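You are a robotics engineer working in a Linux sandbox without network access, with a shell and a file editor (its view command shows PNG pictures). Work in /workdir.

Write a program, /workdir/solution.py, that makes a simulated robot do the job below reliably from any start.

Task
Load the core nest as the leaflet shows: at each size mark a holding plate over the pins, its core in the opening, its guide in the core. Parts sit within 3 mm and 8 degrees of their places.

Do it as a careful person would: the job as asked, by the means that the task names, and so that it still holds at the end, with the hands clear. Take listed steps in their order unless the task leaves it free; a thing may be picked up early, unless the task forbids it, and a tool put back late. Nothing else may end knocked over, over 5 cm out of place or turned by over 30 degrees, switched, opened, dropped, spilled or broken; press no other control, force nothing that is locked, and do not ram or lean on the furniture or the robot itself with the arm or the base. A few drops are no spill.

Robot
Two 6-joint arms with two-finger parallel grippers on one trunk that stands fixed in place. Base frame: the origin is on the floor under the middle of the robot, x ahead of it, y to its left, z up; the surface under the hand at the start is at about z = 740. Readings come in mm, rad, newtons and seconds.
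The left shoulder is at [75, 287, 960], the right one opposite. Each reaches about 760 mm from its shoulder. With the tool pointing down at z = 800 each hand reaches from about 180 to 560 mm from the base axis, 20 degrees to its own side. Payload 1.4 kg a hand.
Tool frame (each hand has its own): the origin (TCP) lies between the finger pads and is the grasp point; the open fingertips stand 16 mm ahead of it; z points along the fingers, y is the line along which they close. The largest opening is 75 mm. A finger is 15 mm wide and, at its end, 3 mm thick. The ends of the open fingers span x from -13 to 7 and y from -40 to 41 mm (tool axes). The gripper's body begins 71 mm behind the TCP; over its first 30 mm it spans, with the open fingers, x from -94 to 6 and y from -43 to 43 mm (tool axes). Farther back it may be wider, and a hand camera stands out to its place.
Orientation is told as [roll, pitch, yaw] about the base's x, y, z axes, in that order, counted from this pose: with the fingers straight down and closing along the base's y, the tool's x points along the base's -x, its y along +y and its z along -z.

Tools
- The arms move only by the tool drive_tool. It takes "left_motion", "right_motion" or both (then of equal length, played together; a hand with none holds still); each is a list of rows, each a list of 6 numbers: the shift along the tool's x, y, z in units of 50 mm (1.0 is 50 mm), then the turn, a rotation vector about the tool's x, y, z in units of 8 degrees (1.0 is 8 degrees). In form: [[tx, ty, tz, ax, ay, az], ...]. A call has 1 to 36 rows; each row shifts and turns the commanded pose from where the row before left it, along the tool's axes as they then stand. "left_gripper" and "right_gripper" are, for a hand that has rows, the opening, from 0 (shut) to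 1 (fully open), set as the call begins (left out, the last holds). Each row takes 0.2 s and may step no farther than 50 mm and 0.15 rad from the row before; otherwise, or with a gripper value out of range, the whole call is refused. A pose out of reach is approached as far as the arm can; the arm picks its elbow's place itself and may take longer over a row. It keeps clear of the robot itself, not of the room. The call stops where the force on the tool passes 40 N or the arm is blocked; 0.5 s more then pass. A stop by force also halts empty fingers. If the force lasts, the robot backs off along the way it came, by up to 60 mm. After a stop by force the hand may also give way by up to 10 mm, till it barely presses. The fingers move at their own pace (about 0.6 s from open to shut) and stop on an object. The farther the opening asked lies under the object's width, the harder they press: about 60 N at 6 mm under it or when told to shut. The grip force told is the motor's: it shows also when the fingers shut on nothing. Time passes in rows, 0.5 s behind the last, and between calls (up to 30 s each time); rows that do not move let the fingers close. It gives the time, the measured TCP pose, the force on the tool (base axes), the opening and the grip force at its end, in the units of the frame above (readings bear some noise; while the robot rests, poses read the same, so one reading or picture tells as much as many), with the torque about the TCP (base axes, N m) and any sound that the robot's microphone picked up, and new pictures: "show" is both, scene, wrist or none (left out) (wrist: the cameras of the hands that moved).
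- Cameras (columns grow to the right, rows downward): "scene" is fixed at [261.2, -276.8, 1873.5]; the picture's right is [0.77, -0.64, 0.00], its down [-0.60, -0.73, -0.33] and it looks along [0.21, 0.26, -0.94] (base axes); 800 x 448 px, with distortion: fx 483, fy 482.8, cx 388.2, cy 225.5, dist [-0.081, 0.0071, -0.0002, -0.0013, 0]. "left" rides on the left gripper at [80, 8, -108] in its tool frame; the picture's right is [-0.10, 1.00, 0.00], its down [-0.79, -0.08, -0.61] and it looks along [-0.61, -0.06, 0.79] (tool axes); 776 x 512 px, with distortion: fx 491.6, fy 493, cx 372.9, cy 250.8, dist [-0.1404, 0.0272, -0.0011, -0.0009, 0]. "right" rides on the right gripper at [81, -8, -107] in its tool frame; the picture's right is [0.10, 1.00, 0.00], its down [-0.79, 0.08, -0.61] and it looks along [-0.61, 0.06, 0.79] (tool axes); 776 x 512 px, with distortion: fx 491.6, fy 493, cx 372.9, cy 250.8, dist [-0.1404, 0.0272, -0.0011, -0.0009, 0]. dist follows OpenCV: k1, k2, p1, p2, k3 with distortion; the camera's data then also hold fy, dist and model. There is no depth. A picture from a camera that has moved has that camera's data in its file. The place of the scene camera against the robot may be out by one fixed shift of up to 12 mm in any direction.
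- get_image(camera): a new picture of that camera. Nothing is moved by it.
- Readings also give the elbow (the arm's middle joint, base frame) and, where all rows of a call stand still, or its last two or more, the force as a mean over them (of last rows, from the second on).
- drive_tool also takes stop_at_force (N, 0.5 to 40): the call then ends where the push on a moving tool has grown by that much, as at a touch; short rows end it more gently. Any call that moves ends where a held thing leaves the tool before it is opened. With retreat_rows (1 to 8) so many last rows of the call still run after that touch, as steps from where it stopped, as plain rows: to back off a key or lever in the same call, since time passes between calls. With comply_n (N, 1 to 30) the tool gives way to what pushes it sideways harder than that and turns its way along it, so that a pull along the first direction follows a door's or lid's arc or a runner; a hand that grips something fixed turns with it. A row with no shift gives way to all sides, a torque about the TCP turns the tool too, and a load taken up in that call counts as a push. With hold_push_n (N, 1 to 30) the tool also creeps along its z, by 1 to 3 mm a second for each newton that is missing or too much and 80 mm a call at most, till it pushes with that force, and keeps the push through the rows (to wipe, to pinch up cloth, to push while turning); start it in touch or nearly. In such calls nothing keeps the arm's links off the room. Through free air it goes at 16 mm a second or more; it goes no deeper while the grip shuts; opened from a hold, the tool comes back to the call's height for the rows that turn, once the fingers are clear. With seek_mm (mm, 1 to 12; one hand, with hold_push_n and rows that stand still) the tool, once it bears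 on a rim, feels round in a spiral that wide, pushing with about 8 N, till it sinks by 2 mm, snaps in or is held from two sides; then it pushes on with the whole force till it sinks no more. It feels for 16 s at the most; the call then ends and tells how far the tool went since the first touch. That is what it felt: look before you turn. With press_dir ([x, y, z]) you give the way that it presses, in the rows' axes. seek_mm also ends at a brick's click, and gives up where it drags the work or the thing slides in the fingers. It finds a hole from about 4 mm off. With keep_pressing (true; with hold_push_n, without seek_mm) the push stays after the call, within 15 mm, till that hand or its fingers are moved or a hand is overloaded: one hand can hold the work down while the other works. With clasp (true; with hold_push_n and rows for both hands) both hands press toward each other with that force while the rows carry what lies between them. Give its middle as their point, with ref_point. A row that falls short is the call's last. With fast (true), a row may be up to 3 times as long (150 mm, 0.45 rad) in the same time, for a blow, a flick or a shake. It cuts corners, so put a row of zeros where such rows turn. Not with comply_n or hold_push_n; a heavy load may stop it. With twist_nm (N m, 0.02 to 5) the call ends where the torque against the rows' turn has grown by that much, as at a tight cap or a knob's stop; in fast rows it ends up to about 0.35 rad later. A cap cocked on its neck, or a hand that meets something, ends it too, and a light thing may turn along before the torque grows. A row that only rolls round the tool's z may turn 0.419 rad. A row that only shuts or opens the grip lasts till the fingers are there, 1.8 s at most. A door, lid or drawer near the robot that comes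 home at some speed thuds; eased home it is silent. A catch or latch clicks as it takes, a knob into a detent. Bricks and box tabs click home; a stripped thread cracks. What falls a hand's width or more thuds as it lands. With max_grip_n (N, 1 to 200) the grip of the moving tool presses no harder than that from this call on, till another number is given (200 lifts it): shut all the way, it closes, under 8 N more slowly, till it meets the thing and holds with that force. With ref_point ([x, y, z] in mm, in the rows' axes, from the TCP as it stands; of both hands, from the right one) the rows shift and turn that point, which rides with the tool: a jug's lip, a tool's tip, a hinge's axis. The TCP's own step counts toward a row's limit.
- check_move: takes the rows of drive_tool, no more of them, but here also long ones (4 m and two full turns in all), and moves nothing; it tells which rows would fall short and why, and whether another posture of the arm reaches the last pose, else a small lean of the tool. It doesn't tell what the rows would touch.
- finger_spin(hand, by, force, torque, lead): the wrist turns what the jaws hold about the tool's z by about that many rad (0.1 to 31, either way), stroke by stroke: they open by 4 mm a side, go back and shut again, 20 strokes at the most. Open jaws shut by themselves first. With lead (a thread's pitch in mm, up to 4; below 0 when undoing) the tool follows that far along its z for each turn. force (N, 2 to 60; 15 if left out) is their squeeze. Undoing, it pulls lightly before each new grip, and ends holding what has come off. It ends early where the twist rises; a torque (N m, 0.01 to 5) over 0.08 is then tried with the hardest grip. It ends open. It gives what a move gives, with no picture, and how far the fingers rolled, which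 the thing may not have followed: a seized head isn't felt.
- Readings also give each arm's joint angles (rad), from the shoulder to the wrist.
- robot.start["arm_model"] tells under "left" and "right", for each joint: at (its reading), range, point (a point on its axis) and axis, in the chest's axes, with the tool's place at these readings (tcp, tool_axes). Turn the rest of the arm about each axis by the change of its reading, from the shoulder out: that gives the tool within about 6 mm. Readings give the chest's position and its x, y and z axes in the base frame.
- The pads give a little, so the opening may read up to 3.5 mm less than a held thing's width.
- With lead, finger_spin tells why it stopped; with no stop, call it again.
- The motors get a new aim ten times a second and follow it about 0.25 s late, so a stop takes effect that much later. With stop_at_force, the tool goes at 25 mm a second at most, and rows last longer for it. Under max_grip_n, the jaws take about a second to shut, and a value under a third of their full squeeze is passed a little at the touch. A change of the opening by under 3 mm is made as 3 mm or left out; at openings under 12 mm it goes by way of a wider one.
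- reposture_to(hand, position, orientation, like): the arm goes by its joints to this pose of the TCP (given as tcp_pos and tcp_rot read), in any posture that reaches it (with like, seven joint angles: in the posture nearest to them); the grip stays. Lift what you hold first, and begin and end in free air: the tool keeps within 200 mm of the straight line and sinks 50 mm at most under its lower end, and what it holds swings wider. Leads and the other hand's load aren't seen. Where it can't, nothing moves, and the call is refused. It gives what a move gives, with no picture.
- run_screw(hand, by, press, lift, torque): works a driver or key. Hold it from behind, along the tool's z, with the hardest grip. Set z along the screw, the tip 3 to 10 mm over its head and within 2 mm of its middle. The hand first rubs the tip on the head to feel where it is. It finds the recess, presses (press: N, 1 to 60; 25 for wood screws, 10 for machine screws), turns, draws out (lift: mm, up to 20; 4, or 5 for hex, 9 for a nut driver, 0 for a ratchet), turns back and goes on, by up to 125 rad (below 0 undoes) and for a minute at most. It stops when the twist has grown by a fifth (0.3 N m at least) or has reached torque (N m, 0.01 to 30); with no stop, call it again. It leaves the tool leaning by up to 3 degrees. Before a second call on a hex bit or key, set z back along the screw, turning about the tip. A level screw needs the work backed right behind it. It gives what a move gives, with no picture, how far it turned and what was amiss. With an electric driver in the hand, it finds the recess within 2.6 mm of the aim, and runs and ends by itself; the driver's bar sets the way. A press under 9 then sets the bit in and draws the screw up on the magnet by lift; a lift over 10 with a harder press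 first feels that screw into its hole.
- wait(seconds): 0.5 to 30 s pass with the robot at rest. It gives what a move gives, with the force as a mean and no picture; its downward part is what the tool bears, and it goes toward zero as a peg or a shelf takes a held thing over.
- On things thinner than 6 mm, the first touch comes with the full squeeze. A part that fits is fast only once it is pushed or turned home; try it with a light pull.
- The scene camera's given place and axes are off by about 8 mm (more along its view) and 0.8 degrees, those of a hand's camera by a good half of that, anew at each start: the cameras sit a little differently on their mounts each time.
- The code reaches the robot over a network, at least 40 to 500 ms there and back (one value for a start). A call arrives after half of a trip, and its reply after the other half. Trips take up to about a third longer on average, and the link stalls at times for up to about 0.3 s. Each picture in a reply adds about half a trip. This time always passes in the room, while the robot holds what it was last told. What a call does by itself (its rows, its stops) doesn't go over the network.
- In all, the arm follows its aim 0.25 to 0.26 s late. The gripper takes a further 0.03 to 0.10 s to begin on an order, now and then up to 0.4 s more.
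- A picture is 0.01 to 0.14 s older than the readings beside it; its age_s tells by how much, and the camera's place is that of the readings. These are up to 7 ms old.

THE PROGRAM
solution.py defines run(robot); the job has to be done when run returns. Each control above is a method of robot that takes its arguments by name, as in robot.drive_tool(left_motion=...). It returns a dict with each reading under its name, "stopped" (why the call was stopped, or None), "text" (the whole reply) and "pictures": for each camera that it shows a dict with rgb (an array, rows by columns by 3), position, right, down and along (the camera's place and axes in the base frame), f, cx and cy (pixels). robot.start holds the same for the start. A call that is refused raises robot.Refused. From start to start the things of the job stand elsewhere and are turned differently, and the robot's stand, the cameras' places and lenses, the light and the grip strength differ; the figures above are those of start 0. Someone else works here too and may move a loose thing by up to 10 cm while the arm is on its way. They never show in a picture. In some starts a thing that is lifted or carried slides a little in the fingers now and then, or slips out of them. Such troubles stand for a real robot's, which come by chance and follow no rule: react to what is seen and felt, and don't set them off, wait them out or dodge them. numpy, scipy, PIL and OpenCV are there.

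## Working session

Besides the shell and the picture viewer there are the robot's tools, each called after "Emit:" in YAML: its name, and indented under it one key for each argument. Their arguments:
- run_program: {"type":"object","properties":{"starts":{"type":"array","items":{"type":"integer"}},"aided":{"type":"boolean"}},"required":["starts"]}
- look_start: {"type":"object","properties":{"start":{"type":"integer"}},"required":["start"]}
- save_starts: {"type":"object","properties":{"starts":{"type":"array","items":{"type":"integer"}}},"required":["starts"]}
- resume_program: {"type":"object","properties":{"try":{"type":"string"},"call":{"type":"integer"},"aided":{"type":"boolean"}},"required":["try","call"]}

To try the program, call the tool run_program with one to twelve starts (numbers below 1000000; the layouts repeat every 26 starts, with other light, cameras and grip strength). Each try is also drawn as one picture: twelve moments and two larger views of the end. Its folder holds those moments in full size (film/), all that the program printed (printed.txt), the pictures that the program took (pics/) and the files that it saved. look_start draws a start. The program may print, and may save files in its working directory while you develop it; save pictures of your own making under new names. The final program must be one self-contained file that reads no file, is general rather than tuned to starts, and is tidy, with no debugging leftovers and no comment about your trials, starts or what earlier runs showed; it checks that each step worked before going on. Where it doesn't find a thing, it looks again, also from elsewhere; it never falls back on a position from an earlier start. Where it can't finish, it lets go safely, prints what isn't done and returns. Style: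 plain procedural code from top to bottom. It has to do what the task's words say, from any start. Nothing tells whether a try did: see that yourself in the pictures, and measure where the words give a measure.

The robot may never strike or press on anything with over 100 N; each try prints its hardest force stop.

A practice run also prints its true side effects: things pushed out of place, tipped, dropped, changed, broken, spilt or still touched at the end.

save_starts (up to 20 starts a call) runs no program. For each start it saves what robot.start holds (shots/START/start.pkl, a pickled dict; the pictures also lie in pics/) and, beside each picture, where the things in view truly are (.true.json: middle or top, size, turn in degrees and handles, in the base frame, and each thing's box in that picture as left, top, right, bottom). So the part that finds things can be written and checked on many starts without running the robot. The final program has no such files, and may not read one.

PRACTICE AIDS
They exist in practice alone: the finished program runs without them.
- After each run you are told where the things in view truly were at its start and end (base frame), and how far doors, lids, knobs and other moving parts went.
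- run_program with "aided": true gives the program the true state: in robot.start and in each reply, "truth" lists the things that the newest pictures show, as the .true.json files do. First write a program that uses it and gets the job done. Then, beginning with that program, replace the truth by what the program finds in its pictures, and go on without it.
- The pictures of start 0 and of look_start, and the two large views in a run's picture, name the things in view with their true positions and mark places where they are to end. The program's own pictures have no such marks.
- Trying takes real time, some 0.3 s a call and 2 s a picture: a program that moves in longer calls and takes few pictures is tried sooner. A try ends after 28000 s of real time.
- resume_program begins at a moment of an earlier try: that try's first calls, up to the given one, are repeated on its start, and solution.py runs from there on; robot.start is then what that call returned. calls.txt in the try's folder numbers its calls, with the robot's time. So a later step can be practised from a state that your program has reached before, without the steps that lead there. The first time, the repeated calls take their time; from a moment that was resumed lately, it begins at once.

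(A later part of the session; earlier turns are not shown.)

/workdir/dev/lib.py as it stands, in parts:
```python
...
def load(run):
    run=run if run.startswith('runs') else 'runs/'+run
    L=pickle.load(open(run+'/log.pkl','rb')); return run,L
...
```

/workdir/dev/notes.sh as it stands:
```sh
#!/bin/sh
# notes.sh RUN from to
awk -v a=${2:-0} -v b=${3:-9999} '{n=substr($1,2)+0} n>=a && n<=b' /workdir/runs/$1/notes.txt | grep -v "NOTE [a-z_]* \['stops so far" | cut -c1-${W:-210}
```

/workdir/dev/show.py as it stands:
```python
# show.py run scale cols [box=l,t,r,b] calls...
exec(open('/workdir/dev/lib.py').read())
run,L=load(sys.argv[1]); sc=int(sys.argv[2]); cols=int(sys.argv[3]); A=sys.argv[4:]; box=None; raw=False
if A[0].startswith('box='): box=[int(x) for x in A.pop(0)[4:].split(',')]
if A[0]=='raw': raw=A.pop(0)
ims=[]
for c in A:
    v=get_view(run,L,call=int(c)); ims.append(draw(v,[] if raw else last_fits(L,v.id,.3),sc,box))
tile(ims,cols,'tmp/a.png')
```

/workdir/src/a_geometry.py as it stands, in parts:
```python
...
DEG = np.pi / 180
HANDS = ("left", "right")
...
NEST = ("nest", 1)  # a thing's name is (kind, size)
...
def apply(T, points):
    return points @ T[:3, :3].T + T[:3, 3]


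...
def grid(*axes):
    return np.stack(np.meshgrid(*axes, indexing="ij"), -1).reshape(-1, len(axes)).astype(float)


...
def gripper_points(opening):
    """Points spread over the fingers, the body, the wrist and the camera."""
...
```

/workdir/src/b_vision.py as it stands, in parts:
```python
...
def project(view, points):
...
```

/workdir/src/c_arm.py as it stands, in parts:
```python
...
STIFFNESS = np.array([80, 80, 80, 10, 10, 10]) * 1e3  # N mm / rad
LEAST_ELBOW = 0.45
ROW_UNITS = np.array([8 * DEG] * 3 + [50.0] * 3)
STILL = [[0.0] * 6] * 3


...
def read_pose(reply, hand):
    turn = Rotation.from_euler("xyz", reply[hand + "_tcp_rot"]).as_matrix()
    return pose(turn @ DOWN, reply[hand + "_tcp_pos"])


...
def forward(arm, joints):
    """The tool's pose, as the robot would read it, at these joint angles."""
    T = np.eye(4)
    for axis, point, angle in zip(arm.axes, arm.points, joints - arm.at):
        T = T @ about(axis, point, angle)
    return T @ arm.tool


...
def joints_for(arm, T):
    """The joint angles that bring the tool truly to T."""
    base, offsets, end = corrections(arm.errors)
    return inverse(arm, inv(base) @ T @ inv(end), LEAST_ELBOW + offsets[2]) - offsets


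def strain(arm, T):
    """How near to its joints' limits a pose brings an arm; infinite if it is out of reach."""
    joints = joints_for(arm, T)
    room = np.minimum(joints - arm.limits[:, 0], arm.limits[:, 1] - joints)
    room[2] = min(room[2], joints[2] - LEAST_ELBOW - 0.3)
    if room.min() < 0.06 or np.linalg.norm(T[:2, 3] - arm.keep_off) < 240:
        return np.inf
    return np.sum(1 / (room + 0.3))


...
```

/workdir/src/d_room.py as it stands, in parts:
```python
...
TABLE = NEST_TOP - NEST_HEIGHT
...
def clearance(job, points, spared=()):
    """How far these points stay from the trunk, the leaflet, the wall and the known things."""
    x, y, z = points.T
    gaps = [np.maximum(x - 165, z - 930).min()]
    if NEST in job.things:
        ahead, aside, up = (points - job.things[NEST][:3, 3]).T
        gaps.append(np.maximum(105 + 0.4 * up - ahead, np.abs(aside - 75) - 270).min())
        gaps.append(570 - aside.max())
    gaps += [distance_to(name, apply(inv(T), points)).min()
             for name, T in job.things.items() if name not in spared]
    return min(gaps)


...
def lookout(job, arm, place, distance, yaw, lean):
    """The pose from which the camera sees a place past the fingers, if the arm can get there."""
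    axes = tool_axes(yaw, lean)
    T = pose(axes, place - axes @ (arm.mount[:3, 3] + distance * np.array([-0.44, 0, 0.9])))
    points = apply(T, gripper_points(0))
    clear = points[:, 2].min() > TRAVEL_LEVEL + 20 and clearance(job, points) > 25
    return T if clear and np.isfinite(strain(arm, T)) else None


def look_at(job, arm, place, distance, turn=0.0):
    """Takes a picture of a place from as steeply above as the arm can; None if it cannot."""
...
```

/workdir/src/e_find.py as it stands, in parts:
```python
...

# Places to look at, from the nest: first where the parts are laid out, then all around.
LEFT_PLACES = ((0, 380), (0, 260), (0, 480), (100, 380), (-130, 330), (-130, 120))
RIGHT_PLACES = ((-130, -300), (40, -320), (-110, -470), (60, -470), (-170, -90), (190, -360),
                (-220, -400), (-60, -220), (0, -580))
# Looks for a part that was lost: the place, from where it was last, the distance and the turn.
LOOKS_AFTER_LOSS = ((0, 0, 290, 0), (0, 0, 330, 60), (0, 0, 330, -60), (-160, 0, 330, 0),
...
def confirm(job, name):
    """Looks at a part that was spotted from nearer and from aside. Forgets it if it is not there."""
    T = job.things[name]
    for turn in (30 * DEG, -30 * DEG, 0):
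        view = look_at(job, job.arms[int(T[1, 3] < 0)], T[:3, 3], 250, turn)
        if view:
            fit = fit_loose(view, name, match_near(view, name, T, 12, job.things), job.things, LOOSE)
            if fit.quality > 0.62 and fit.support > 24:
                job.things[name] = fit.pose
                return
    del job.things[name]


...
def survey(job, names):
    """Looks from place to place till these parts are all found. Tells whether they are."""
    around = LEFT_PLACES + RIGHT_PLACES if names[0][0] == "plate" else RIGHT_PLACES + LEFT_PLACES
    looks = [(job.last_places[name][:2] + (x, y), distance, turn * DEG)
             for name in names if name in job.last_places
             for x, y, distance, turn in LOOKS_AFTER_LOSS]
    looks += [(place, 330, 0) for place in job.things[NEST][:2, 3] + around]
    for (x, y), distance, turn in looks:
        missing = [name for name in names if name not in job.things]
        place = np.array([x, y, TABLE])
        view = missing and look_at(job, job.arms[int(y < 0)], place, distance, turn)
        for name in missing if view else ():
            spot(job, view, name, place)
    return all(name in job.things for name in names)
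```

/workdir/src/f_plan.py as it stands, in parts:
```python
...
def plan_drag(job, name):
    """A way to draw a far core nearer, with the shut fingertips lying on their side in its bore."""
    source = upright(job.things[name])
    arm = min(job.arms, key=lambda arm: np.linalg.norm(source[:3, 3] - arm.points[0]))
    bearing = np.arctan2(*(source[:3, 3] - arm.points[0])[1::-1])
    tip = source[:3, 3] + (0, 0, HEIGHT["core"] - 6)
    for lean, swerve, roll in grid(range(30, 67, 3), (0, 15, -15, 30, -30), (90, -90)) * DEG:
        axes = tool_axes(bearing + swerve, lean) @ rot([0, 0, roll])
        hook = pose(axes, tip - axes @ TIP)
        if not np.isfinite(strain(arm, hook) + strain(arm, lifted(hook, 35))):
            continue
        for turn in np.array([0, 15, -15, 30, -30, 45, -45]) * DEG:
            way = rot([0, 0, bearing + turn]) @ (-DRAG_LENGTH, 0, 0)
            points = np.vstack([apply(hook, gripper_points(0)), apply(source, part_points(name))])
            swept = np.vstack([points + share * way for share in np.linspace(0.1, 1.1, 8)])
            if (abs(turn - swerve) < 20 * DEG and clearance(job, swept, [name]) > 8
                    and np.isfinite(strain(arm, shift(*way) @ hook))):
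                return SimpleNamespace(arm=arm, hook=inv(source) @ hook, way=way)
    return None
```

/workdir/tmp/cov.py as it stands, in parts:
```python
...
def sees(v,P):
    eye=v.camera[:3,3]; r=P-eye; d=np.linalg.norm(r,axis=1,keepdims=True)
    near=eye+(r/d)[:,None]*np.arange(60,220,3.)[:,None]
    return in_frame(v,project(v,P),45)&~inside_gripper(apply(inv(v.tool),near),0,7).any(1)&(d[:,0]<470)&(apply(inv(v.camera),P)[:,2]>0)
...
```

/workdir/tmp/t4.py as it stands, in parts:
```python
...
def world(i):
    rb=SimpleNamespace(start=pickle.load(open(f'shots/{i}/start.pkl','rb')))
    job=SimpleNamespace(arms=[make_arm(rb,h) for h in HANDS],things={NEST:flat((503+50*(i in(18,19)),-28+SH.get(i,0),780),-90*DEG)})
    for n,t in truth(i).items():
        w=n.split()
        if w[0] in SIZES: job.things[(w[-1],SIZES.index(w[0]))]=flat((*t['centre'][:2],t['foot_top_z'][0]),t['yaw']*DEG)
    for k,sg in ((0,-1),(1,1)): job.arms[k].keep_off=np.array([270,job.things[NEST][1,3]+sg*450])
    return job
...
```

View /workdir/tmp/a.png

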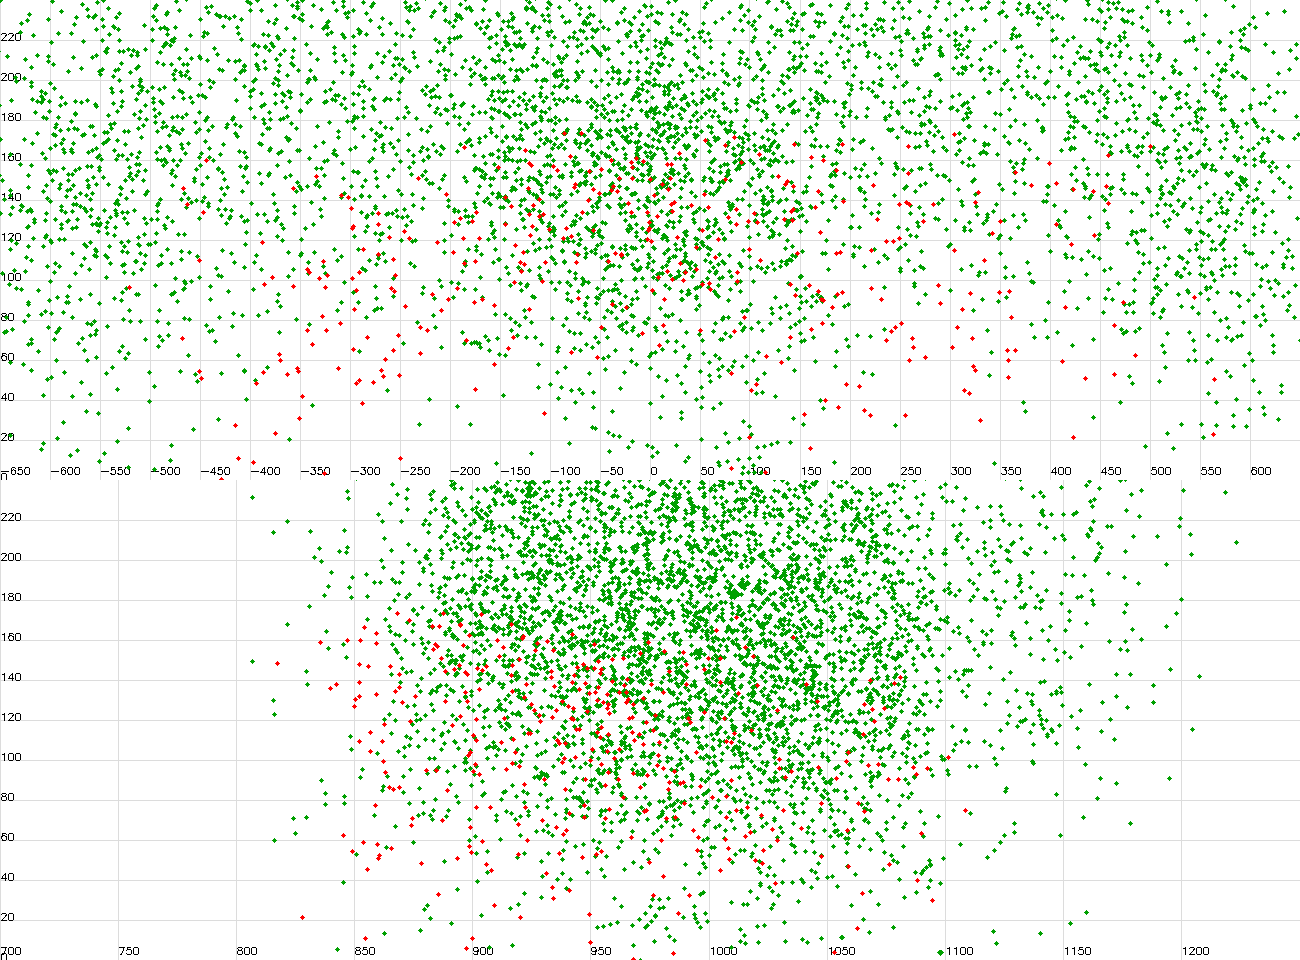

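```bash
cd /workdir; cat > tmp/body3.py <<'E'
exec(open('/workdir/dev/lib.py').read())
D=pickle.load(open('tmp/body.pkl','rb'))
G=gripper_points(75)
free=np.vstack([apply(d[2],G) for d in D if not d[4]]); free[:,1]=np.abs(free[:,1])
print('     y',' '.join('%4d'%y for y in range(0,660,40)))
for z in range(1240,740,-25):
    row=[]
    for y in range(0,660,40):
        m=(free[:,1]>=y)&(free[:,1]<y+40)&(free[:,2]>=z)&(free[:,2]<z+25)
        row.append('%4d'%free[m,0].min() if m.any() else '   .')
    print('%6d'%z,' '.join(row))
# red poses not caught by the present model
n=0
for d in D:
    if d[4]:
        P=apply(d[2],gripper_points(0)); x,y,z=P.T
        g=np.maximum(x-165,z-930).min()
        if g>0: n+=1; print(d[1],d[5][-12:],d[2][:3,3].round(),'gap %.0f'%g,'q',d[3].round(2).tolist(),P[P[:,0].argmin()].round())
print(n)
E
python3 tmp/body3.py | cut -c1-200 | head -90
```

```text
     y    0   40   80  120  160  200  240  280  320  360  400  440  480  520  560  600  640
  1240    .  167  140  178    .    .  229  206  207  195  197  171  229    .    .    .    .
  1215  122  113  105  107   93  168  168  156  125  130  132  134  181  158  118  124    .
  1190   74   68   63   76   89   80  107  106  104   94   96   91   99   88   68   70   76
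  1165   49   43   38   44   62   59   68   83   67   69   71   60   67   61   40   46   48
  1140   40   23   13   33   30   27  102   47   54   60   73   30   33   13   15   18   70
  1115   12   14   39    8   30   52   88   74   63   84   45   33   24   31   39   40   62
  1090    9    7    3   27   36   68   94   66   72   78   68   16   50   34   34   47   42
  1065   13    9    8    7   38   27   48   61   32   20   22   56   70   50   40   43   63
  1040   11    8    7    6    6   32   27   46   30   31   45   36   40   42   38   36   33
  1015   30    9   10   11    8   49   35   66    8   11   56   17   16   15   21   24   30
   990   19   15   20   14   18   40   77  103   19   22   54   19   16    6   12   15   33
   965   -1    7   12   28   10   31   97  112   79   38   30    9   17   15   36   30   46
   940   14   -3   -4    4    4   53  100  116   78   44   39   51   35   28   26   41   45
   915   16   12    7   -5   -6   40  109  110   85   50   32   31   50   33   37   40   25
   890   27   16    6   10    9   50  100  111   90   67   43   42   39   36   20   18   27
   865   60   39   19   72   91   92  116  109   93   73   33   25   32   16   14   34   38
   840   99   81   87   85  103  105  130  115  119  108   53   10    5   13   30   46   42
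   815  165  166  163  157  167  169  164  160  168  159   88   28   18   42   47   50   54
   790  168  168  167  165  177  174  163  168  167  173  133  100   73   71   74   62   56
   765  169  168  176  184  181  185  173  171  167  180  125  111   95  103   86   82   89
left robot's body [217. 385. 804.] gap 8 q [-0.66, 0.09, 2.52, 0.57, 1.55, 0.62] [173. 305. 904.]
left robot's body [217. 179. 797.] gap 3 q [0.71, 0.03, 2.59, 0.4, 1.48, -0.63] [168. 192. 895.]
left robot's body [239. -24. 788.] gap 8 q [1.08, 0.53, 1.94, 0.46, 1.42, -0.75] [173. -85. 868.]
left robot's body [188. 320. 816.] gap 1 q [0.16, 0.29, 2.41, 0.85, 1.72, -0.34] [139. 325. 942.]
right robot's body [ 145. -151.  947.] gap 0 q [1.05, -0.73, 2.45, 0.92, 1.56, -0.02] [  60. -264. 1007.]
right robot's body [ 174. -369.  973.] gap 26 q [-0.43, -0.98, 2.42, 1.12, 1.72, 0.23] [  50. -291. 1020.]
right robot's body [ 214. -228.  893.] gap 19 q [0.44, -0.44, 2.5, 0.83, 1.58, 0.05] [  94. -255.  985.]
right robot's body [ 247. -127.  778.] gap 8 q [0.84, 0.25, 2.43, 0.34, 1.48, -1.06] [173. -68. 888.]
right robot's body [196. -39. 869.] gap 1 q [1.06, 0.65, 1.53, 1.3, 1.54, 0.08] [148. -75. 990.]
right robot's body [ 197. -249.  924.] gap 14 q [0.35, -0.67, 2.48, 0.99, 1.55, -0.06] [  71. -282. 1007.]
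right robot's body [225.  57. 807.] gap 9 q [1.22, 0.85, 1.33, 1.04, 1.68, -0.33] [ 171.   84. 1012.]
left robot's body [179. 258. 875.] gap 1 q [-0.11, 0.14, 2.34, 1.12, 1.35, 0.42] [ 139.  256. 1005.]
left robot's body [255.  68. 819.] gap 3 q [1.13, 0.6, 1.84, 0.92, 1.88, -0.73] [154. -60. 981.]
left robot's body [192. 383. 983.] gap 36 q [-0.58, -0.92, 2.4, 1.03, 1.54, -0.04] [  55.  326. 1023.]
left robot's body [188. 429. 826.] gap 10 q [-0.35, 0.35, 2.3, 0.87, 1.88, -0.66] [145. 424. 955.]
left robot's body [201. 188. 905.] gap 7 q [0.69, -0.62, 2.57, 0.75, 1.63, 0.14] [ 74. 242. 973.]
right robot's body [248. -21. 779.] gap 5 q [1.1, 0.63, 1.85, 0.7, 1.62, -0.84] [170.  56. 873.]
right robot's body [ 215. -396.  924.] gap 7 q [-0.37, -0.88, 2.65, 0.72, 1.86, 0.37] [  96. -324. 1086.]
right robot's body [ 179. -326.  938.] gap 6 q [0.56, -0.81, 2.55, 1.36, 2.35, 1.5] [  63. -230. 1090.]
right robot's body [ 184. -283.  981.] gap 34 q [0.11, -1.0, 2.39, 1.16, 1.54, -0.05] [  38. -288. 1028.]
right robot's body [ 225. -366.  966.] gap 44 q [-0.37, -0.84, 2.45, 0.9, 1.59, 0.02] [  82. -327. 1007.]
right robot's body [ 253. -266.  888.] gap 15 q [0.18, -0.43, 2.53, 0.68, 1.59, 0.06] [ 121. -261.  967.]
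right robot's body [ 192. -454.  923.] gap 9 q [-0.79, -0.65, 2.54, 0.69, 1.71, 0.21] [ 101. -377. 1101.]
right robot's body [ 212. -263.  853.] gap 17 q [0.25, -0.17, 2.5, 0.78, 1.57, -0.04] [ 113. -272.  971.]
left robot's body [233. -11. 781.] gap 4 q [0.99, 0.34, 2.5, -0.38, 1.35, -0.24] [163. 110. 942.]
left robot's body [210. 225. 762.] gap 2 q [0.76, 0.55, 2.32, 0.64, 1.77, -0.36] [167. 259. 886.]
left robot's body [201. 389. 864.] gap 8 q [-0.72, 0.28, 2.15, 1.11, 1.46, 0.18] [154. 365. 989.]
left robot's body [ 253. -139.  785.] gap 1 q [1.2, 0.97, 1.17, 0.89, 1.49, -0.93] [ 166. -185.  854.]
left robot's body [182. 130. 816.] gap 2 q [0.89, 0.69, 1.86, 1.16, 1.52, 0.08] [148. 136. 947.]
left robot's body [211.  37. 772.] gap 2 q [1.06, 0.88, 1.55, 1.06, 1.59, -0.02] [167.  76. 895.]
left robot's body [217. 468. 779.] gap 2 q [-0.56, 0.08, 2.74, 0.02, 2.15, 1.06] [167. 500. 883.]
left robot's body [182. 164. 943.] gap 10 q [0.83, -0.85, 2.55, 0.79, 1.55, -0.02] [ 71. 262. 982.]
left robot's body [267. 308. 956.] gap 29 q [-0.14, -0.84, 2.56, 0.67, 1.4, -0.18] [115. 305. 977.]
right robot's body [ 213. -248.  911.] gap 18 q [0.3, -0.68, 2.56, 0.86, 1.49, -0.19] [  85. -296.  983.]
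right robot's body [ 252. -318.  965.] gap 46 q [0.05, -0.83, 2.48, 0.81, 1.81, 0.28] [ 104. -290.  995.]
right robot's body [ 219. -156.  799.] gap 1 q [0.93, 0.25, 2.37, 0.56, 1.69, -0.48] [ 165. -125. 1003.]
right robot's body [ 180. -123.  951.] gap 12 q [0.94, -0.79, 2.55, 0.65, 1.5, -0.07] [  75. -223. 1109.]
right robot's body [215. 148. 817.] gap 3 q [1.24, 1.05, 0.88, 1.13, 1.57, -0.07] [168. 144. 916.]
right robot's body [ 195. -318.  949.] gap 20 q [0.23, -1.11, 2.58, 1.05, 1.99, 0.5] [  49. -277.  975.]
right robot's body [224. -35. 793.] gap 1 q [1.17, 0.66, 1.79, 0.85, 1.76, -0.42] [159.  91. 974.]
right robot's body [ 205. -349.  970.] gap 35 q [-0.49, -0.95, 2.46, 1.02, 1.34, -0.31] [  56. -353. 1008.]
41
```

```bash
cd /workdir; cat > tmp/body4.py <<'E'
exec(open('/workdir/dev/lib.py').read())
D=pickle.load(open('tmp/body.pkl','rb'))
G=gripper_points(0)
PP=np.array([apply(d[2],G) for d in D]); red=np.array([d[4] for d in D])>0
x,y,z=np.moveaxis(PP,-1,0)
for X,Z,R,ZZ in ((165,930,0,0),(175,930,60,1100),(175,930,50,1100),(175,930,70,1050),(175,930,45,1130),(172,930,55,1100)):
    g=np.minimum(np.maximum(x-X,z-Z),np.maximum(np.hypot(x-75,np.abs(y)-287)-R,z-ZZ)).min(1)
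    print(X,Z,R,ZZ,'reds left',np.sort(g[red&(g>0)]).round(),'greens lost',((g<0)&~red).sum())
# poses used in run 019
for run in sorted(glob.glob('runs/019_*')):
    L=pickle.load(open(run+'/log.pkl','rb')); P=[]
    for l in L:
        if l[0]=='call' and l[2]=='drive_tool':
            for h in HANDS: P.append(read_pose(l[4],h))
    PP=np.array([apply(T,G) for T in P]); x,y,z=np.moveaxis(PP,-1,0)
    g1=np.maximum(x-175,z-930).min(1); g2=np.maximum(np.hypot(x-75,np.abs(y)-287)-55,z-1100).min(1)
    print(run,g1.min().round(),P[g1.argmin()][:3,3].round(),g2.min().round(),P[g2.argmin()][:3,3].round())
E
python3 tmp/body4.py
```

```text
165 930 0 0 reds left [ 0.  1.  1.  1.  1.  1.  1.  2.  2.  2.  2.  3.  3.  3.  4.  5.  6.  7.  7.  8.  8.  8.  8.  9.  9. 10. 10. 12. 14. 15. 17. 18. 19. 20. 26. 29. 34. 35. 36. 44. 46.] greens lost 969
175 930 60 1100 reds left [] greens lost 1286
175 930 50 1100 reds left [2.] greens lost 1261
175 930 70 1050 reds left [] greens lost 1301
175 930 45 1130 reds left [2. 4.] greens lost 1249
172 930 55 1100 reds left [1. 1. 1. 1. 1. 2. 3. 4.] greens lost 1211
runs/019_start1 22.0 [ 329. -116.  792.] 68.0 [269. 380. 962.]
runs/019_start10 31.0 [350.  38. 898.] 64.0 [ 269. -375.  960.]
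runs/019_start12 24.0 [283.  84. 830.] 46.0 [ 271. -285.  960.]
runs/019_start16 22.0 [ 324. -120.  793.] 49.0 [ 247. -398.  932.]
runs/019_start18 43.0 [ 336. -288.  809.] 69.0 [271. 380. 961.]
runs/019_start19 69.0 [ 377. -127.  789.] 69.0 [273. 364. 960.]
runs/019_start2 33.0 [ 214. -509.  979.] 51.0 [260. 363. 961.]
runs/019_start24 10.0 [ 313. -201.  809.] 61.0 [ 292. -292.  835.]
runs/019_start25 23.0 [ 325. -123.  792.] 68.0 [ 269. -381.  962.]
runs/019_start3 24.0 [305.  52. 800.] 19.0 [ 219. -375.  925.]
runs/019_start8 16.0 [256. 114. 784.] 69.0 [270. 380. 960.]
runs/019_start9 36.0 [353. -53. 908.] 69.0 [269. 381. 962.]
```

```bash
cd /workdir; cp -r src old/src_ctx6; python3 - <<'E'
import re
def sub(f,a,b):
    s=open(f).read(); assert s.count(a)==1,(f,a,s.count(a)); open(f,'w').write(s.replace(a,b))
sub('src/c_arm.py','''def strain(arm, T):
    """How near to its joints' limits a pose brings an arm; infinite if it is out of reach."""
    joints = joints_for(arm, T)
    room = np.minimum(joints - arm.limits[:, 0], arm.limits[:, 1] - joints)
    room[2] = min(room[2], joints[2] - LEAST_ELBOW - 0.3)
    if room.min() < 0.06 or np.linalg.norm(T[:2, 3] - arm.keep_off) < 240:
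        return np.inf
''','''def body_clearance(points):
    """How far these points stay from the robot's trunk and shoulders."""
    x, y, z = points.T
    shoulders = np.hypot(x - SHOULDER[0], np.abs(y) - SHOULDER[1]) - 55
    return np.minimum(np.maximum(x - 175, z - 930), np.maximum(shoulders, z - 1100)).min()


def strain(arm, T):
    """How near to its joints' limits a pose brings an arm; infinite if it is out of reach."""
    joints = joints_for(arm, T)
    room = np.minimum(joints - arm.limits[:, 0], arm.limits[:, 1] - joints)
    room[2] = min(room[2], joints[2] - LEAST_ELBOW - 0.3)
    if (room.min() < 0.06 or np.linalg.norm(T[:2, 3] - arm.keep_off) < 240
            or body_clearance(apply(forward(arm, joints), SHUT_GRIPPER)) < 5):
        return np.inf
''')
sub('src/c_arm.py','''LEAST_ELBOW = 0.45
''','''LEAST_ELBOW = 0.45
SHOULDER = (75.0, 287.0)
SHUT_GRIPPER = gripper_points(0)
''')
sub('src/d_room.py','''    """How far these points stay from the trunk, the leaflet, the wall and the known things."""
    x, y, z = points.T
    gaps = [np.maximum(x - 165, z - 930).min()]
''','''    """How far these points stay from the robot, the leaflet, the wall and the known things."""
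    gaps = [body_clearance(points) + 10]
''')
sub('src/d_room.py','points = apply(T, gripper_points(0))\n    clear','points = apply(T, SHUT_GRIPPER)\n    clear')
sub('src/f_plan.py','apply(hook, gripper_points(0))','apply(hook, SHUT_GRIPPER)')
sub('src/e_find.py','''# Places to look at, from the nest: first where the parts are laid out, then all around.
LEFT_PLACES = ((0, 380), (0, 260), (0, 480), (100, 380), (-130, 330), (-130, 120))
RIGHT_PLACES = ((-130, -300), (40, -320), (-110, -470), (60, -470), (-170, -90), (190, -360),
                (-220, -400), (-60, -220), (0, -580))
''','''# Places to look at, from the nest, and those from which the search for each kind spreads out.
SWEEP = grid(range(-240, 201, 110), range(-600, 501, 120))
FIRST_LOOK = {"plate": (0, 380), "core": (-50, -340), "guide": (-50, -340)}
''')
sub('src/e_find.py','''    around = LEFT_PLACES + RIGHT_PLACES if names[0][0] == "plate" else RIGHT_PLACES + LEFT_PLACES
''','''    around = SWEEP[np.argsort(np.linalg.norm(SWEEP - FIRST_LOOK[names[0][0]], axis=1))]
''')
sub('src/e_find.py','''    for turn in (30 * DEG, -30 * DEG, 0):
        view = look_at(job, job.arms[int(T[1, 3] < 0)], T[:3, 3], 250, turn)
''','''    for distance, turn in grid((250, 330), (30 * DEG, -30 * DEG, 0)):
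        view = look_at(job, job.arms[int(T[1, 3] < 0)], T[:3, 3], distance, turn)
''')
E
cat tmp/t4.py; OMP_NUM_THREADS=1 python3 tmp/cov.py
```

```text
exec(open('/workdir/dev/lib.py').read())
sys.path.insert(0,'tmp'); from lay import truth
SH={11:-100,15:-100,2:-50,6:-50,7:-50,19:-50,13:50,18:50,10:100,23:100,12:200}
def world(i):
    rb=SimpleNamespace(start=pickle.load(open(f'shots/{i}/start.pkl','rb')))
    job=SimpleNamespace(arms=[make_arm(rb,h) for h in HANDS],things={NEST:flat((503+50*(i in(18,19)),-28+SH.get(i,0),780),-90*DEG)})
    for n,t in truth(i).items():
        w=n.split()
        if w[0] in SIZES: job.things[(w[-1],SIZES.index(w[0]))]=flat((*t['centre'][:2],t['foot_top_z'][0]),t['yaw']*DEG)
    for k,sg in ((0,-1),(1,1)): job.arms[k].keep_off=np.array([270,job.things[NEST][1,3]+sg*450])
    return job
if __name__=='__main__':
  for i in (map(int,sys.argv[1:]) if sys.argv[1:] else range(26)):
    job=world(i); out=[]; t=time.time()
    for k in KINDS:
        for s in range(3):
            n=(k,s); txt=k[0]+str(s)+':'
            for step in range(7):
                p=choose_transfer(job,n,36*DEG)
                if p is None and k=='core':
                    d=plan_drag(job,n)
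                    if d:
                        txt+='D%d/%d>'%(round(np.arccos(-d.hook[2,2])/DEG),round(np.arctan2(*-d.way[1::-1])/DEG)); job.things[n]=shift(*d.way*.85)@job.things[n]; continue
                p=p or choose_transfer(job,n,56*DEG)
                if p is None: txt+='NONE'; break
                txt+='%s%d'%(p.arm.hand[0],round(p.lean/DEG)); job.things[n]=p.end
                if p.seating: break
                txt+='>'
            job.things[n]=seat_of(job,n); out.append(txt)
    print(i,' '.join(out),'%.0fs'%(time.time()-t),flush=True)
11 no view [] [(11, ('plate', 1), [40, 41]), (15, ('plate', 1), [40, 41])] needed [10, 11]
6 no view [] [(6, ('plate', 1), [40, 41]), (6, ('guide', 1), [10, 20]), (7, ('plate', 1), [40, 41])] needed [3, 11, 9]
0 no view [] [(1, ('plate', 1), [40, 45]), (3, ('plate', 1), [40, 47]), (5, ('plate', 1), [40, 47]), (14, ('plate', 1), [40]), (16, ('plate', 1), [40, 41]), (17, ('guide', 0), [8, 13]), (17, ('plate', 1), [40, 41]), (20, ('plate', 1), [40, 47]), (22, ('plate', 1), [40, 41]), (25, ('plate', 1), [40, 41])] needed [15, 6, 3, 3, 5, 5, 8, 9, 8, 9, 3, 10, 9, 9, 6]
13 no view [] [] needed [5]
18 no view [] [] needed [9]
19 no view [] [] needed [5]
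10 no view [] [] needed [3, 3]
12 no view [] [] needed [4]
```

View /workdir/tmp/a.png

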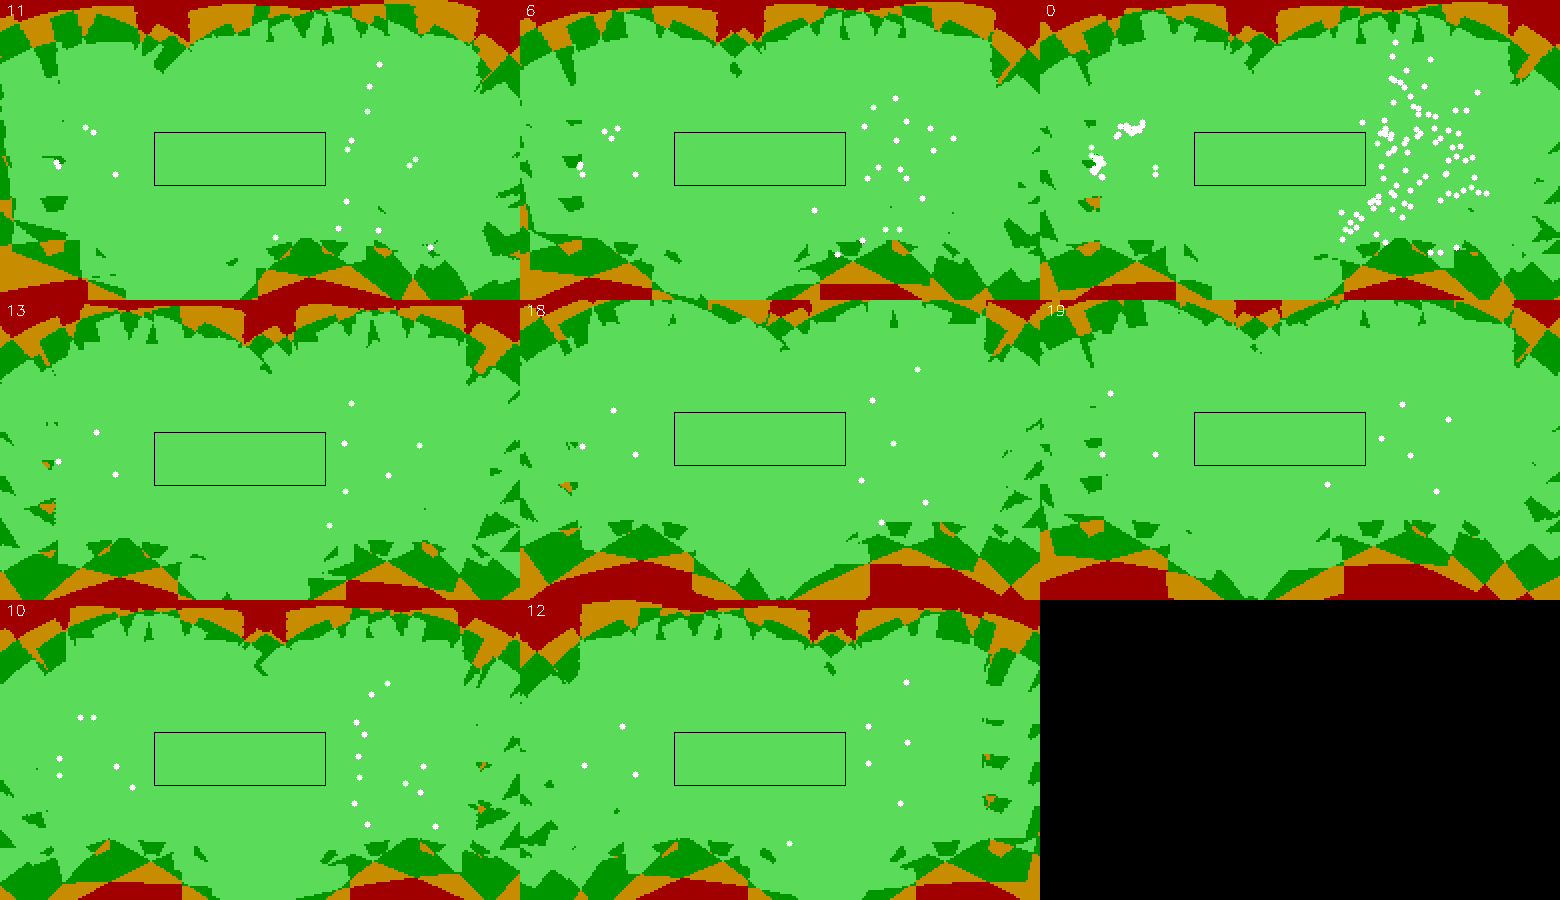

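```bash
cd /workdir; cat > tmp/cov2.py <<'E'
exec(open('/workdir/tmp/cov.py').read().split("if len(sys.argv)>1")[0])
job=world(14); N=job.things[NEST][:3,3]; j2=SimpleNamespace(arms=job.arms,things={NEST:job.things[NEST]},working=None)
P=job.things[('plate',1)][:3,3]+(0,0,10); print(P-N)
for x,y in SWEEP[np.argsort(np.linalg.norm(SWEEP-(0,380),axis=1))][:10]:
    v=look_at(j2,job.arms[0],np.array([x+N[0],y+N[1],TABLE]),330,0)
    print(x,y,v and (project(v,P).round(),np.linalg.norm(P-v.camera[:3,3]).round(),sees(v,P[None]),np.arccos(-v.tool[2,2])/DEG, project(v,np.array([x+N[0],y+N[1],TABLE]))))
E
python3 tmp/cov2.py
```

```text
[-19. 453.  -2.]
-20.0 360.0 (array([550., 176.]), np.float64(315.0), array([ True]), np.float64(1.2074182697257333e-06), array([395. , 148.2]))
90.0 360.0 (array([592.,  -3.]), np.float64(269.0), array([False]), np.float64(7.99999999999934), array([395. , 148.2]))
-20.0 480.0 (array([353., 168.]), np.float64(294.0), array([False]), np.float64(8.537736462515939e-07), array([395. , 148.2]))
-130.0 360.0 (array([516., 309.]), np.float64(379.0), array([ True]), np.float64(1.4787793334710982e-06), array([395. , 148.2]))
90.0 480.0 (array([393.,  16.]), np.float64(234.0), array([False]), np.float64(15.999999999998307), array([395. , 148.2]))
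-20.0 240.0 (array([751.,  87.]), np.float64(348.0), array([False]), np.float64(1.4787793334710982e-06), array([395. , 148.2]))
-130.0 480.0 (array([304., 293.]), np.float64(356.0), array([False]), np.float64(1.7075472925031877e-06), array([395. , 148.2]))
90.0 240.0 (array([803., -95.]), np.float64(307.0), array([False]), np.float64(7.999999999999386), array([395. , 148.2]))
-130.0 240.0 (array([742., 216.]), np.float64(400.0), array([False]), np.float64(1.7075472925031877e-06), array([395. , 148.2]))
200.0 360.0 (array([ 736., -271.]), np.float64(207.0), array([False]), np.float64(23.999999999997986), array([395. , 148.2]))
```

```bash
cd /workdir; export OMP_NUM_THREADS=1; (timeout 570 python3 tmp/t4.py 0 1 2 3 4 5 6 7 8 9 10 11 12 > tmp/t4a.txt 2>&1 &  timeout 570 python3 tmp/t4.py 13 14 15 16 17 18 19 20 21 22 23 24 25 > tmp/t4b.txt 2>&1; wait); cat tmp/t4a.txt tmp/t4b.txt
```

```text
0 p0:l0 p1:l20 p2:l0>r0 c0:r0>l0 c1:r32>r16 c2:D60/-1>D45/-1>r36>r0 g0:r0>l0 g1:r20 g2:r0 7s
1 p0:l0 p1:l20 p2:l8>r0 c0:r32>l0 c1:r16 c2:D30/-3>r32>r0 g0:r0>l0 g1:r20 g2:r0 4s
2 p0:l4 p1:l0>r0 p2:l0>r0 c0:r24>l16 c1:r0 c2:r24>r0 g0:r0>l16 g1:r0 g2:r0 11s
3 p0:l0 p1:l0>r8 p2:l0>r0 c0:r36>l0 c1:r16 c2:D30/-23>r24>r0 g0:r0>l0 g1:r20 g2:r0 13s
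4 p0:l0 p1:l20 p2:l12>r0 c0:r0>l0 c1:r16 c2:r28>r0 g0:r0>l0 g1:r20 g2:r0 5s
5 p0:l0 p1:l20 p2:l0>r0 c0:r0>l0 c1:r36>r16 c2:r0 g0:r0>l0 g1:r20 g2:r0 6s
6 p0:l4 p1:l0>r0 p2:l0>r0 c0:r12>l16 c1:r0 c2:D30/-11>r20 g0:r0>l16 g1:r0 g2:r0 12s
7 p0:l4 p1:l0>r0 p2:l4>r0 c0:r24>l16 c1:r0 c2:r32>r0 g0:r0>l16 g1:r0 g2:r0 9s
8 p0:l0 p1:l20 p2:l0>r0 c0:D33/-20>r32>l0 c1:r16 c2:r24>r0 g0:r0>l0 g1:r20 g2:r0 5s
9 p0:l0 p1:l20 p2:l0>r0 c0:r20>l0 c1:r16 c2:D36/-4>r36>r0 g0:r0>l0 g1:r20 g2:r24>r0 7s
10 p0:l0 p1:l4 p2:l24>r0 c0:r0>l0 c1:r12>l0 c2:r36>r0 g0:r0>l0 g1:r0>l0 g2:r0 7s
11 p0:l12 p1:l0>r0 p2:l0>r0 c0:r20 c1:r28>r0 c2:D45/-15>D30/-15>r28>r0 g0:r20 g1:r0 g2:r0 8s
12 p0:l0 p1:l8 p2:l24>l4 c0:r0>l0 c1:r24>l0 c2:D30/9>r28>l16 g0:r0>l0 g1:l0 g2:r0>l16 10s
13 p0:l0 p1:l12 p2:l0>r0 c0:r0>l0 c1:r24 c2:r32>r0 g0:r0>l0 g1:r24 g2:r0 4s
14 p0:l0 p1:l20 p2:l0>r0 c0:r12>l0 c1:r16 c2:r28>r0 g0:r0>l0 g1:r20 g2:r0 5s
15 p0:l12 p1:l0>r0 p2:l8>r0 c0:r20 c1:r0 c2:D30/-14>r28>r0 g0:r20 g1:r0 g2:r0 5s
16 p0:l0 p1:l20 p2:l12>r0 c0:r20>l0 c1:r36>r16 c2:D45/-9>D30/-9>r28>r0 g0:r0>l0 g1:r20 g2:r0 7s
17 p0:l0 p1:l20 p2:l0>r0 c0:r0>l0 c1:r16 c2:r28>r0 g0:r0>l0 g1:r20 g2:r0 4s
18 p0:l0 p1:l24 p2:l28>r0 c0:r32>l16 c1:r0>l28 c2:D36/-6>r36>r20 g0:r0>l20 g1:r32 g2:r20 17s
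19 p0:l0 p1:l0>r0 p2:l36>r0 c0:r28>l28 c1:r24 c2:r32>r0 g0:r0>l24 g1:r24 g2:r0 12s
20 p0:l0 p1:l20 p2:l0>r0 c0:r0>l0 c1:r16 c2:r16 g0:r0>l0 g1:r20 g2:r0 4s
21 p0:l0 p1:l20 p2:l0>r0 c0:r0>l0 c1:r16 c2:D54/14>D30/13>r32>r0 g0:r0>l0 g1:r28>r20 g2:r0 10s
22 p0:l0 p1:l20 p2:l4>r0 c0:r20>l0 c1:r16 c2:D36/-1>r28>r0 g0:r0>l0 g1:r20 g2:r0 6s
23 p0:l0 p1:l0 p2:l24>r0 c0:r0>l0 c1:r20>l0 c2:D30/0>r28>r0 g0:r0>l0 g1:r0>l0 g2:r0 8s
24 p0:l0 p1:l0>r8 p2:l0>r0 c0:r0>l0 c1:r16 c2:D30/-3>r28>r0 g0:r0>l0 g1:r20 g2:r0 10s
25 p0:l0 p1:l20 p2:l0>r0 c0:r0>l0 c1:r16 c2:D39/-1>r36>r0 g0:r0>l0 g1:r20 g2:r0 5s
```

```bash
cd /workdir; W=170 dev/notes.sh 021_start32 195 240; python3 dev/show.py 021_start32 1 2 raw 223 233; cp tmp/a.png tmp/b.png;  python3 dev/show.py 021_start32 1 2 223 233; python3 -c "
import cv2,numpy as np; cv2.imwrite('tmp/a.png',np.vstack([cv2.imread('tmp/b.png'),cv2.imread('tmp/a.png')]))"
```

```text
[195 411s]   lowered 5 q 0.87/120 q 0.82/40 base [-1.3  0.2  0.9] end [ 0.1 -0.2  0.1] F [-1.4, -1.1, 2.4]
[195 411s]      path 1.4,0.1,2 1.1,0.4,-1 0.2,0.7,-4 -0.0,0.1,-6 0.1,-0.2,-15
[200 417s] SEATED ('plate', 2) [-2.   1.8 -2.7] tilt 1.3 q 0.88/128 q 0.78/67
[209 436s]   picked 41.6 [0.5 0.1 1.5] [-0.6 -0.3 -0.2] q 0.82/130
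[211 449s] ! DROP ('core', 0) laid [ 337.1 -307.1  767.8] yaw 82.6 tilt 90.2
[212 451s] lost ('core', 0) [ 337.1 -307.1  767.8] yaw 82.6 tilt 90.2
[216 460s] not at seat ('core', 0) [ 3.  -5.1 -0.2] tilt 0.4 q 0.20/56 q 0.76/63
[216 460s]   not in view 216 [ 337.1 -307.1  740. ]
[218 475s] not at seat ('core', 0) [0. 0. 0.] tilt 0.0 q 0.00/0 q 0.00/0
[218 475s]   candidate ('core', 0) [ 339.1 -308.4  761.1] yaw 81.6 tilt 90.3 q 0.87/149
[220 489s] spotted ('core', 0) [ 338.  -306.6  761.9] yaw 82.2 tilt 90.2 q 0.91/148
[220 489s] PLAN ('core', 0) ('left', -40, False, array([329.7, 117.3])) 2.6s
[223 502s] lost ('core', 0) [ 338.  -306.6  761.9] yaw -97.8 tilt 90.2
[223 502s] NOT SEEN ('core', 0) 14 q 0.38/89
[223 502s] PICK FAILED 56.0
[226 514s] not at seat ('core', 0) [ 0.8 -4.1  0.1] tilt 0.4 q 0.20/46 q 0.74/68
[226 514s]   not in view 226 [ 338.  -306.6  740. ]
[228 530s] not at seat ('core', 0) [0. 0. 0.] tilt 0.0 q 0.00/0 q 0.00/0
[228 530s]   candidate ('core', 0) [ 339.6 -308.1  761.4] yaw 81.6 tilt 90.2 q 0.89/151
[230 545s] spotted ('core', 0) [ 337.9 -306.5  762. ] yaw 81.9 tilt 90.2 q 0.91/152
[230 545s] PLAN ('core', 0) ('left', -40, False, array([329.7, 117.3])) 2.6s
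[233 558s] lost ('core', 0) [ 337.9 -306.5  762. ] yaw -98.1 tilt 90.2
[233 558s] NOT SEEN ('core', 0) 14 q 0.40/82
[233 558s] PICK FAILED 56.0
[236 570s] not at seat ('core', 0) [ 1.5 -3.5 -0.2] tilt 0.4 q 0.19/57 q 0.73/66
[236 570s]   not in view 236 [ 337.9 -306.5  740. ]
[238 586s] not at seat ('core', 0) [0. 0. 0.] tilt 0.0 q 0.00/0 q 0.00/0
[238 586s]   candidate ('core', 0) [ 339.  -308.1  761.3] yaw 81.6 tilt 90.2 q 0.89/150
[240 601s] spotted ('core', 0) [ 338.1 -306.4  762. ] yaw 81.9 tilt 90.2 q 0.93/149
[240 601s] PLAN ('core', 0) ('left', -40, False, array([329.7, 117.3])) 2.4s
```

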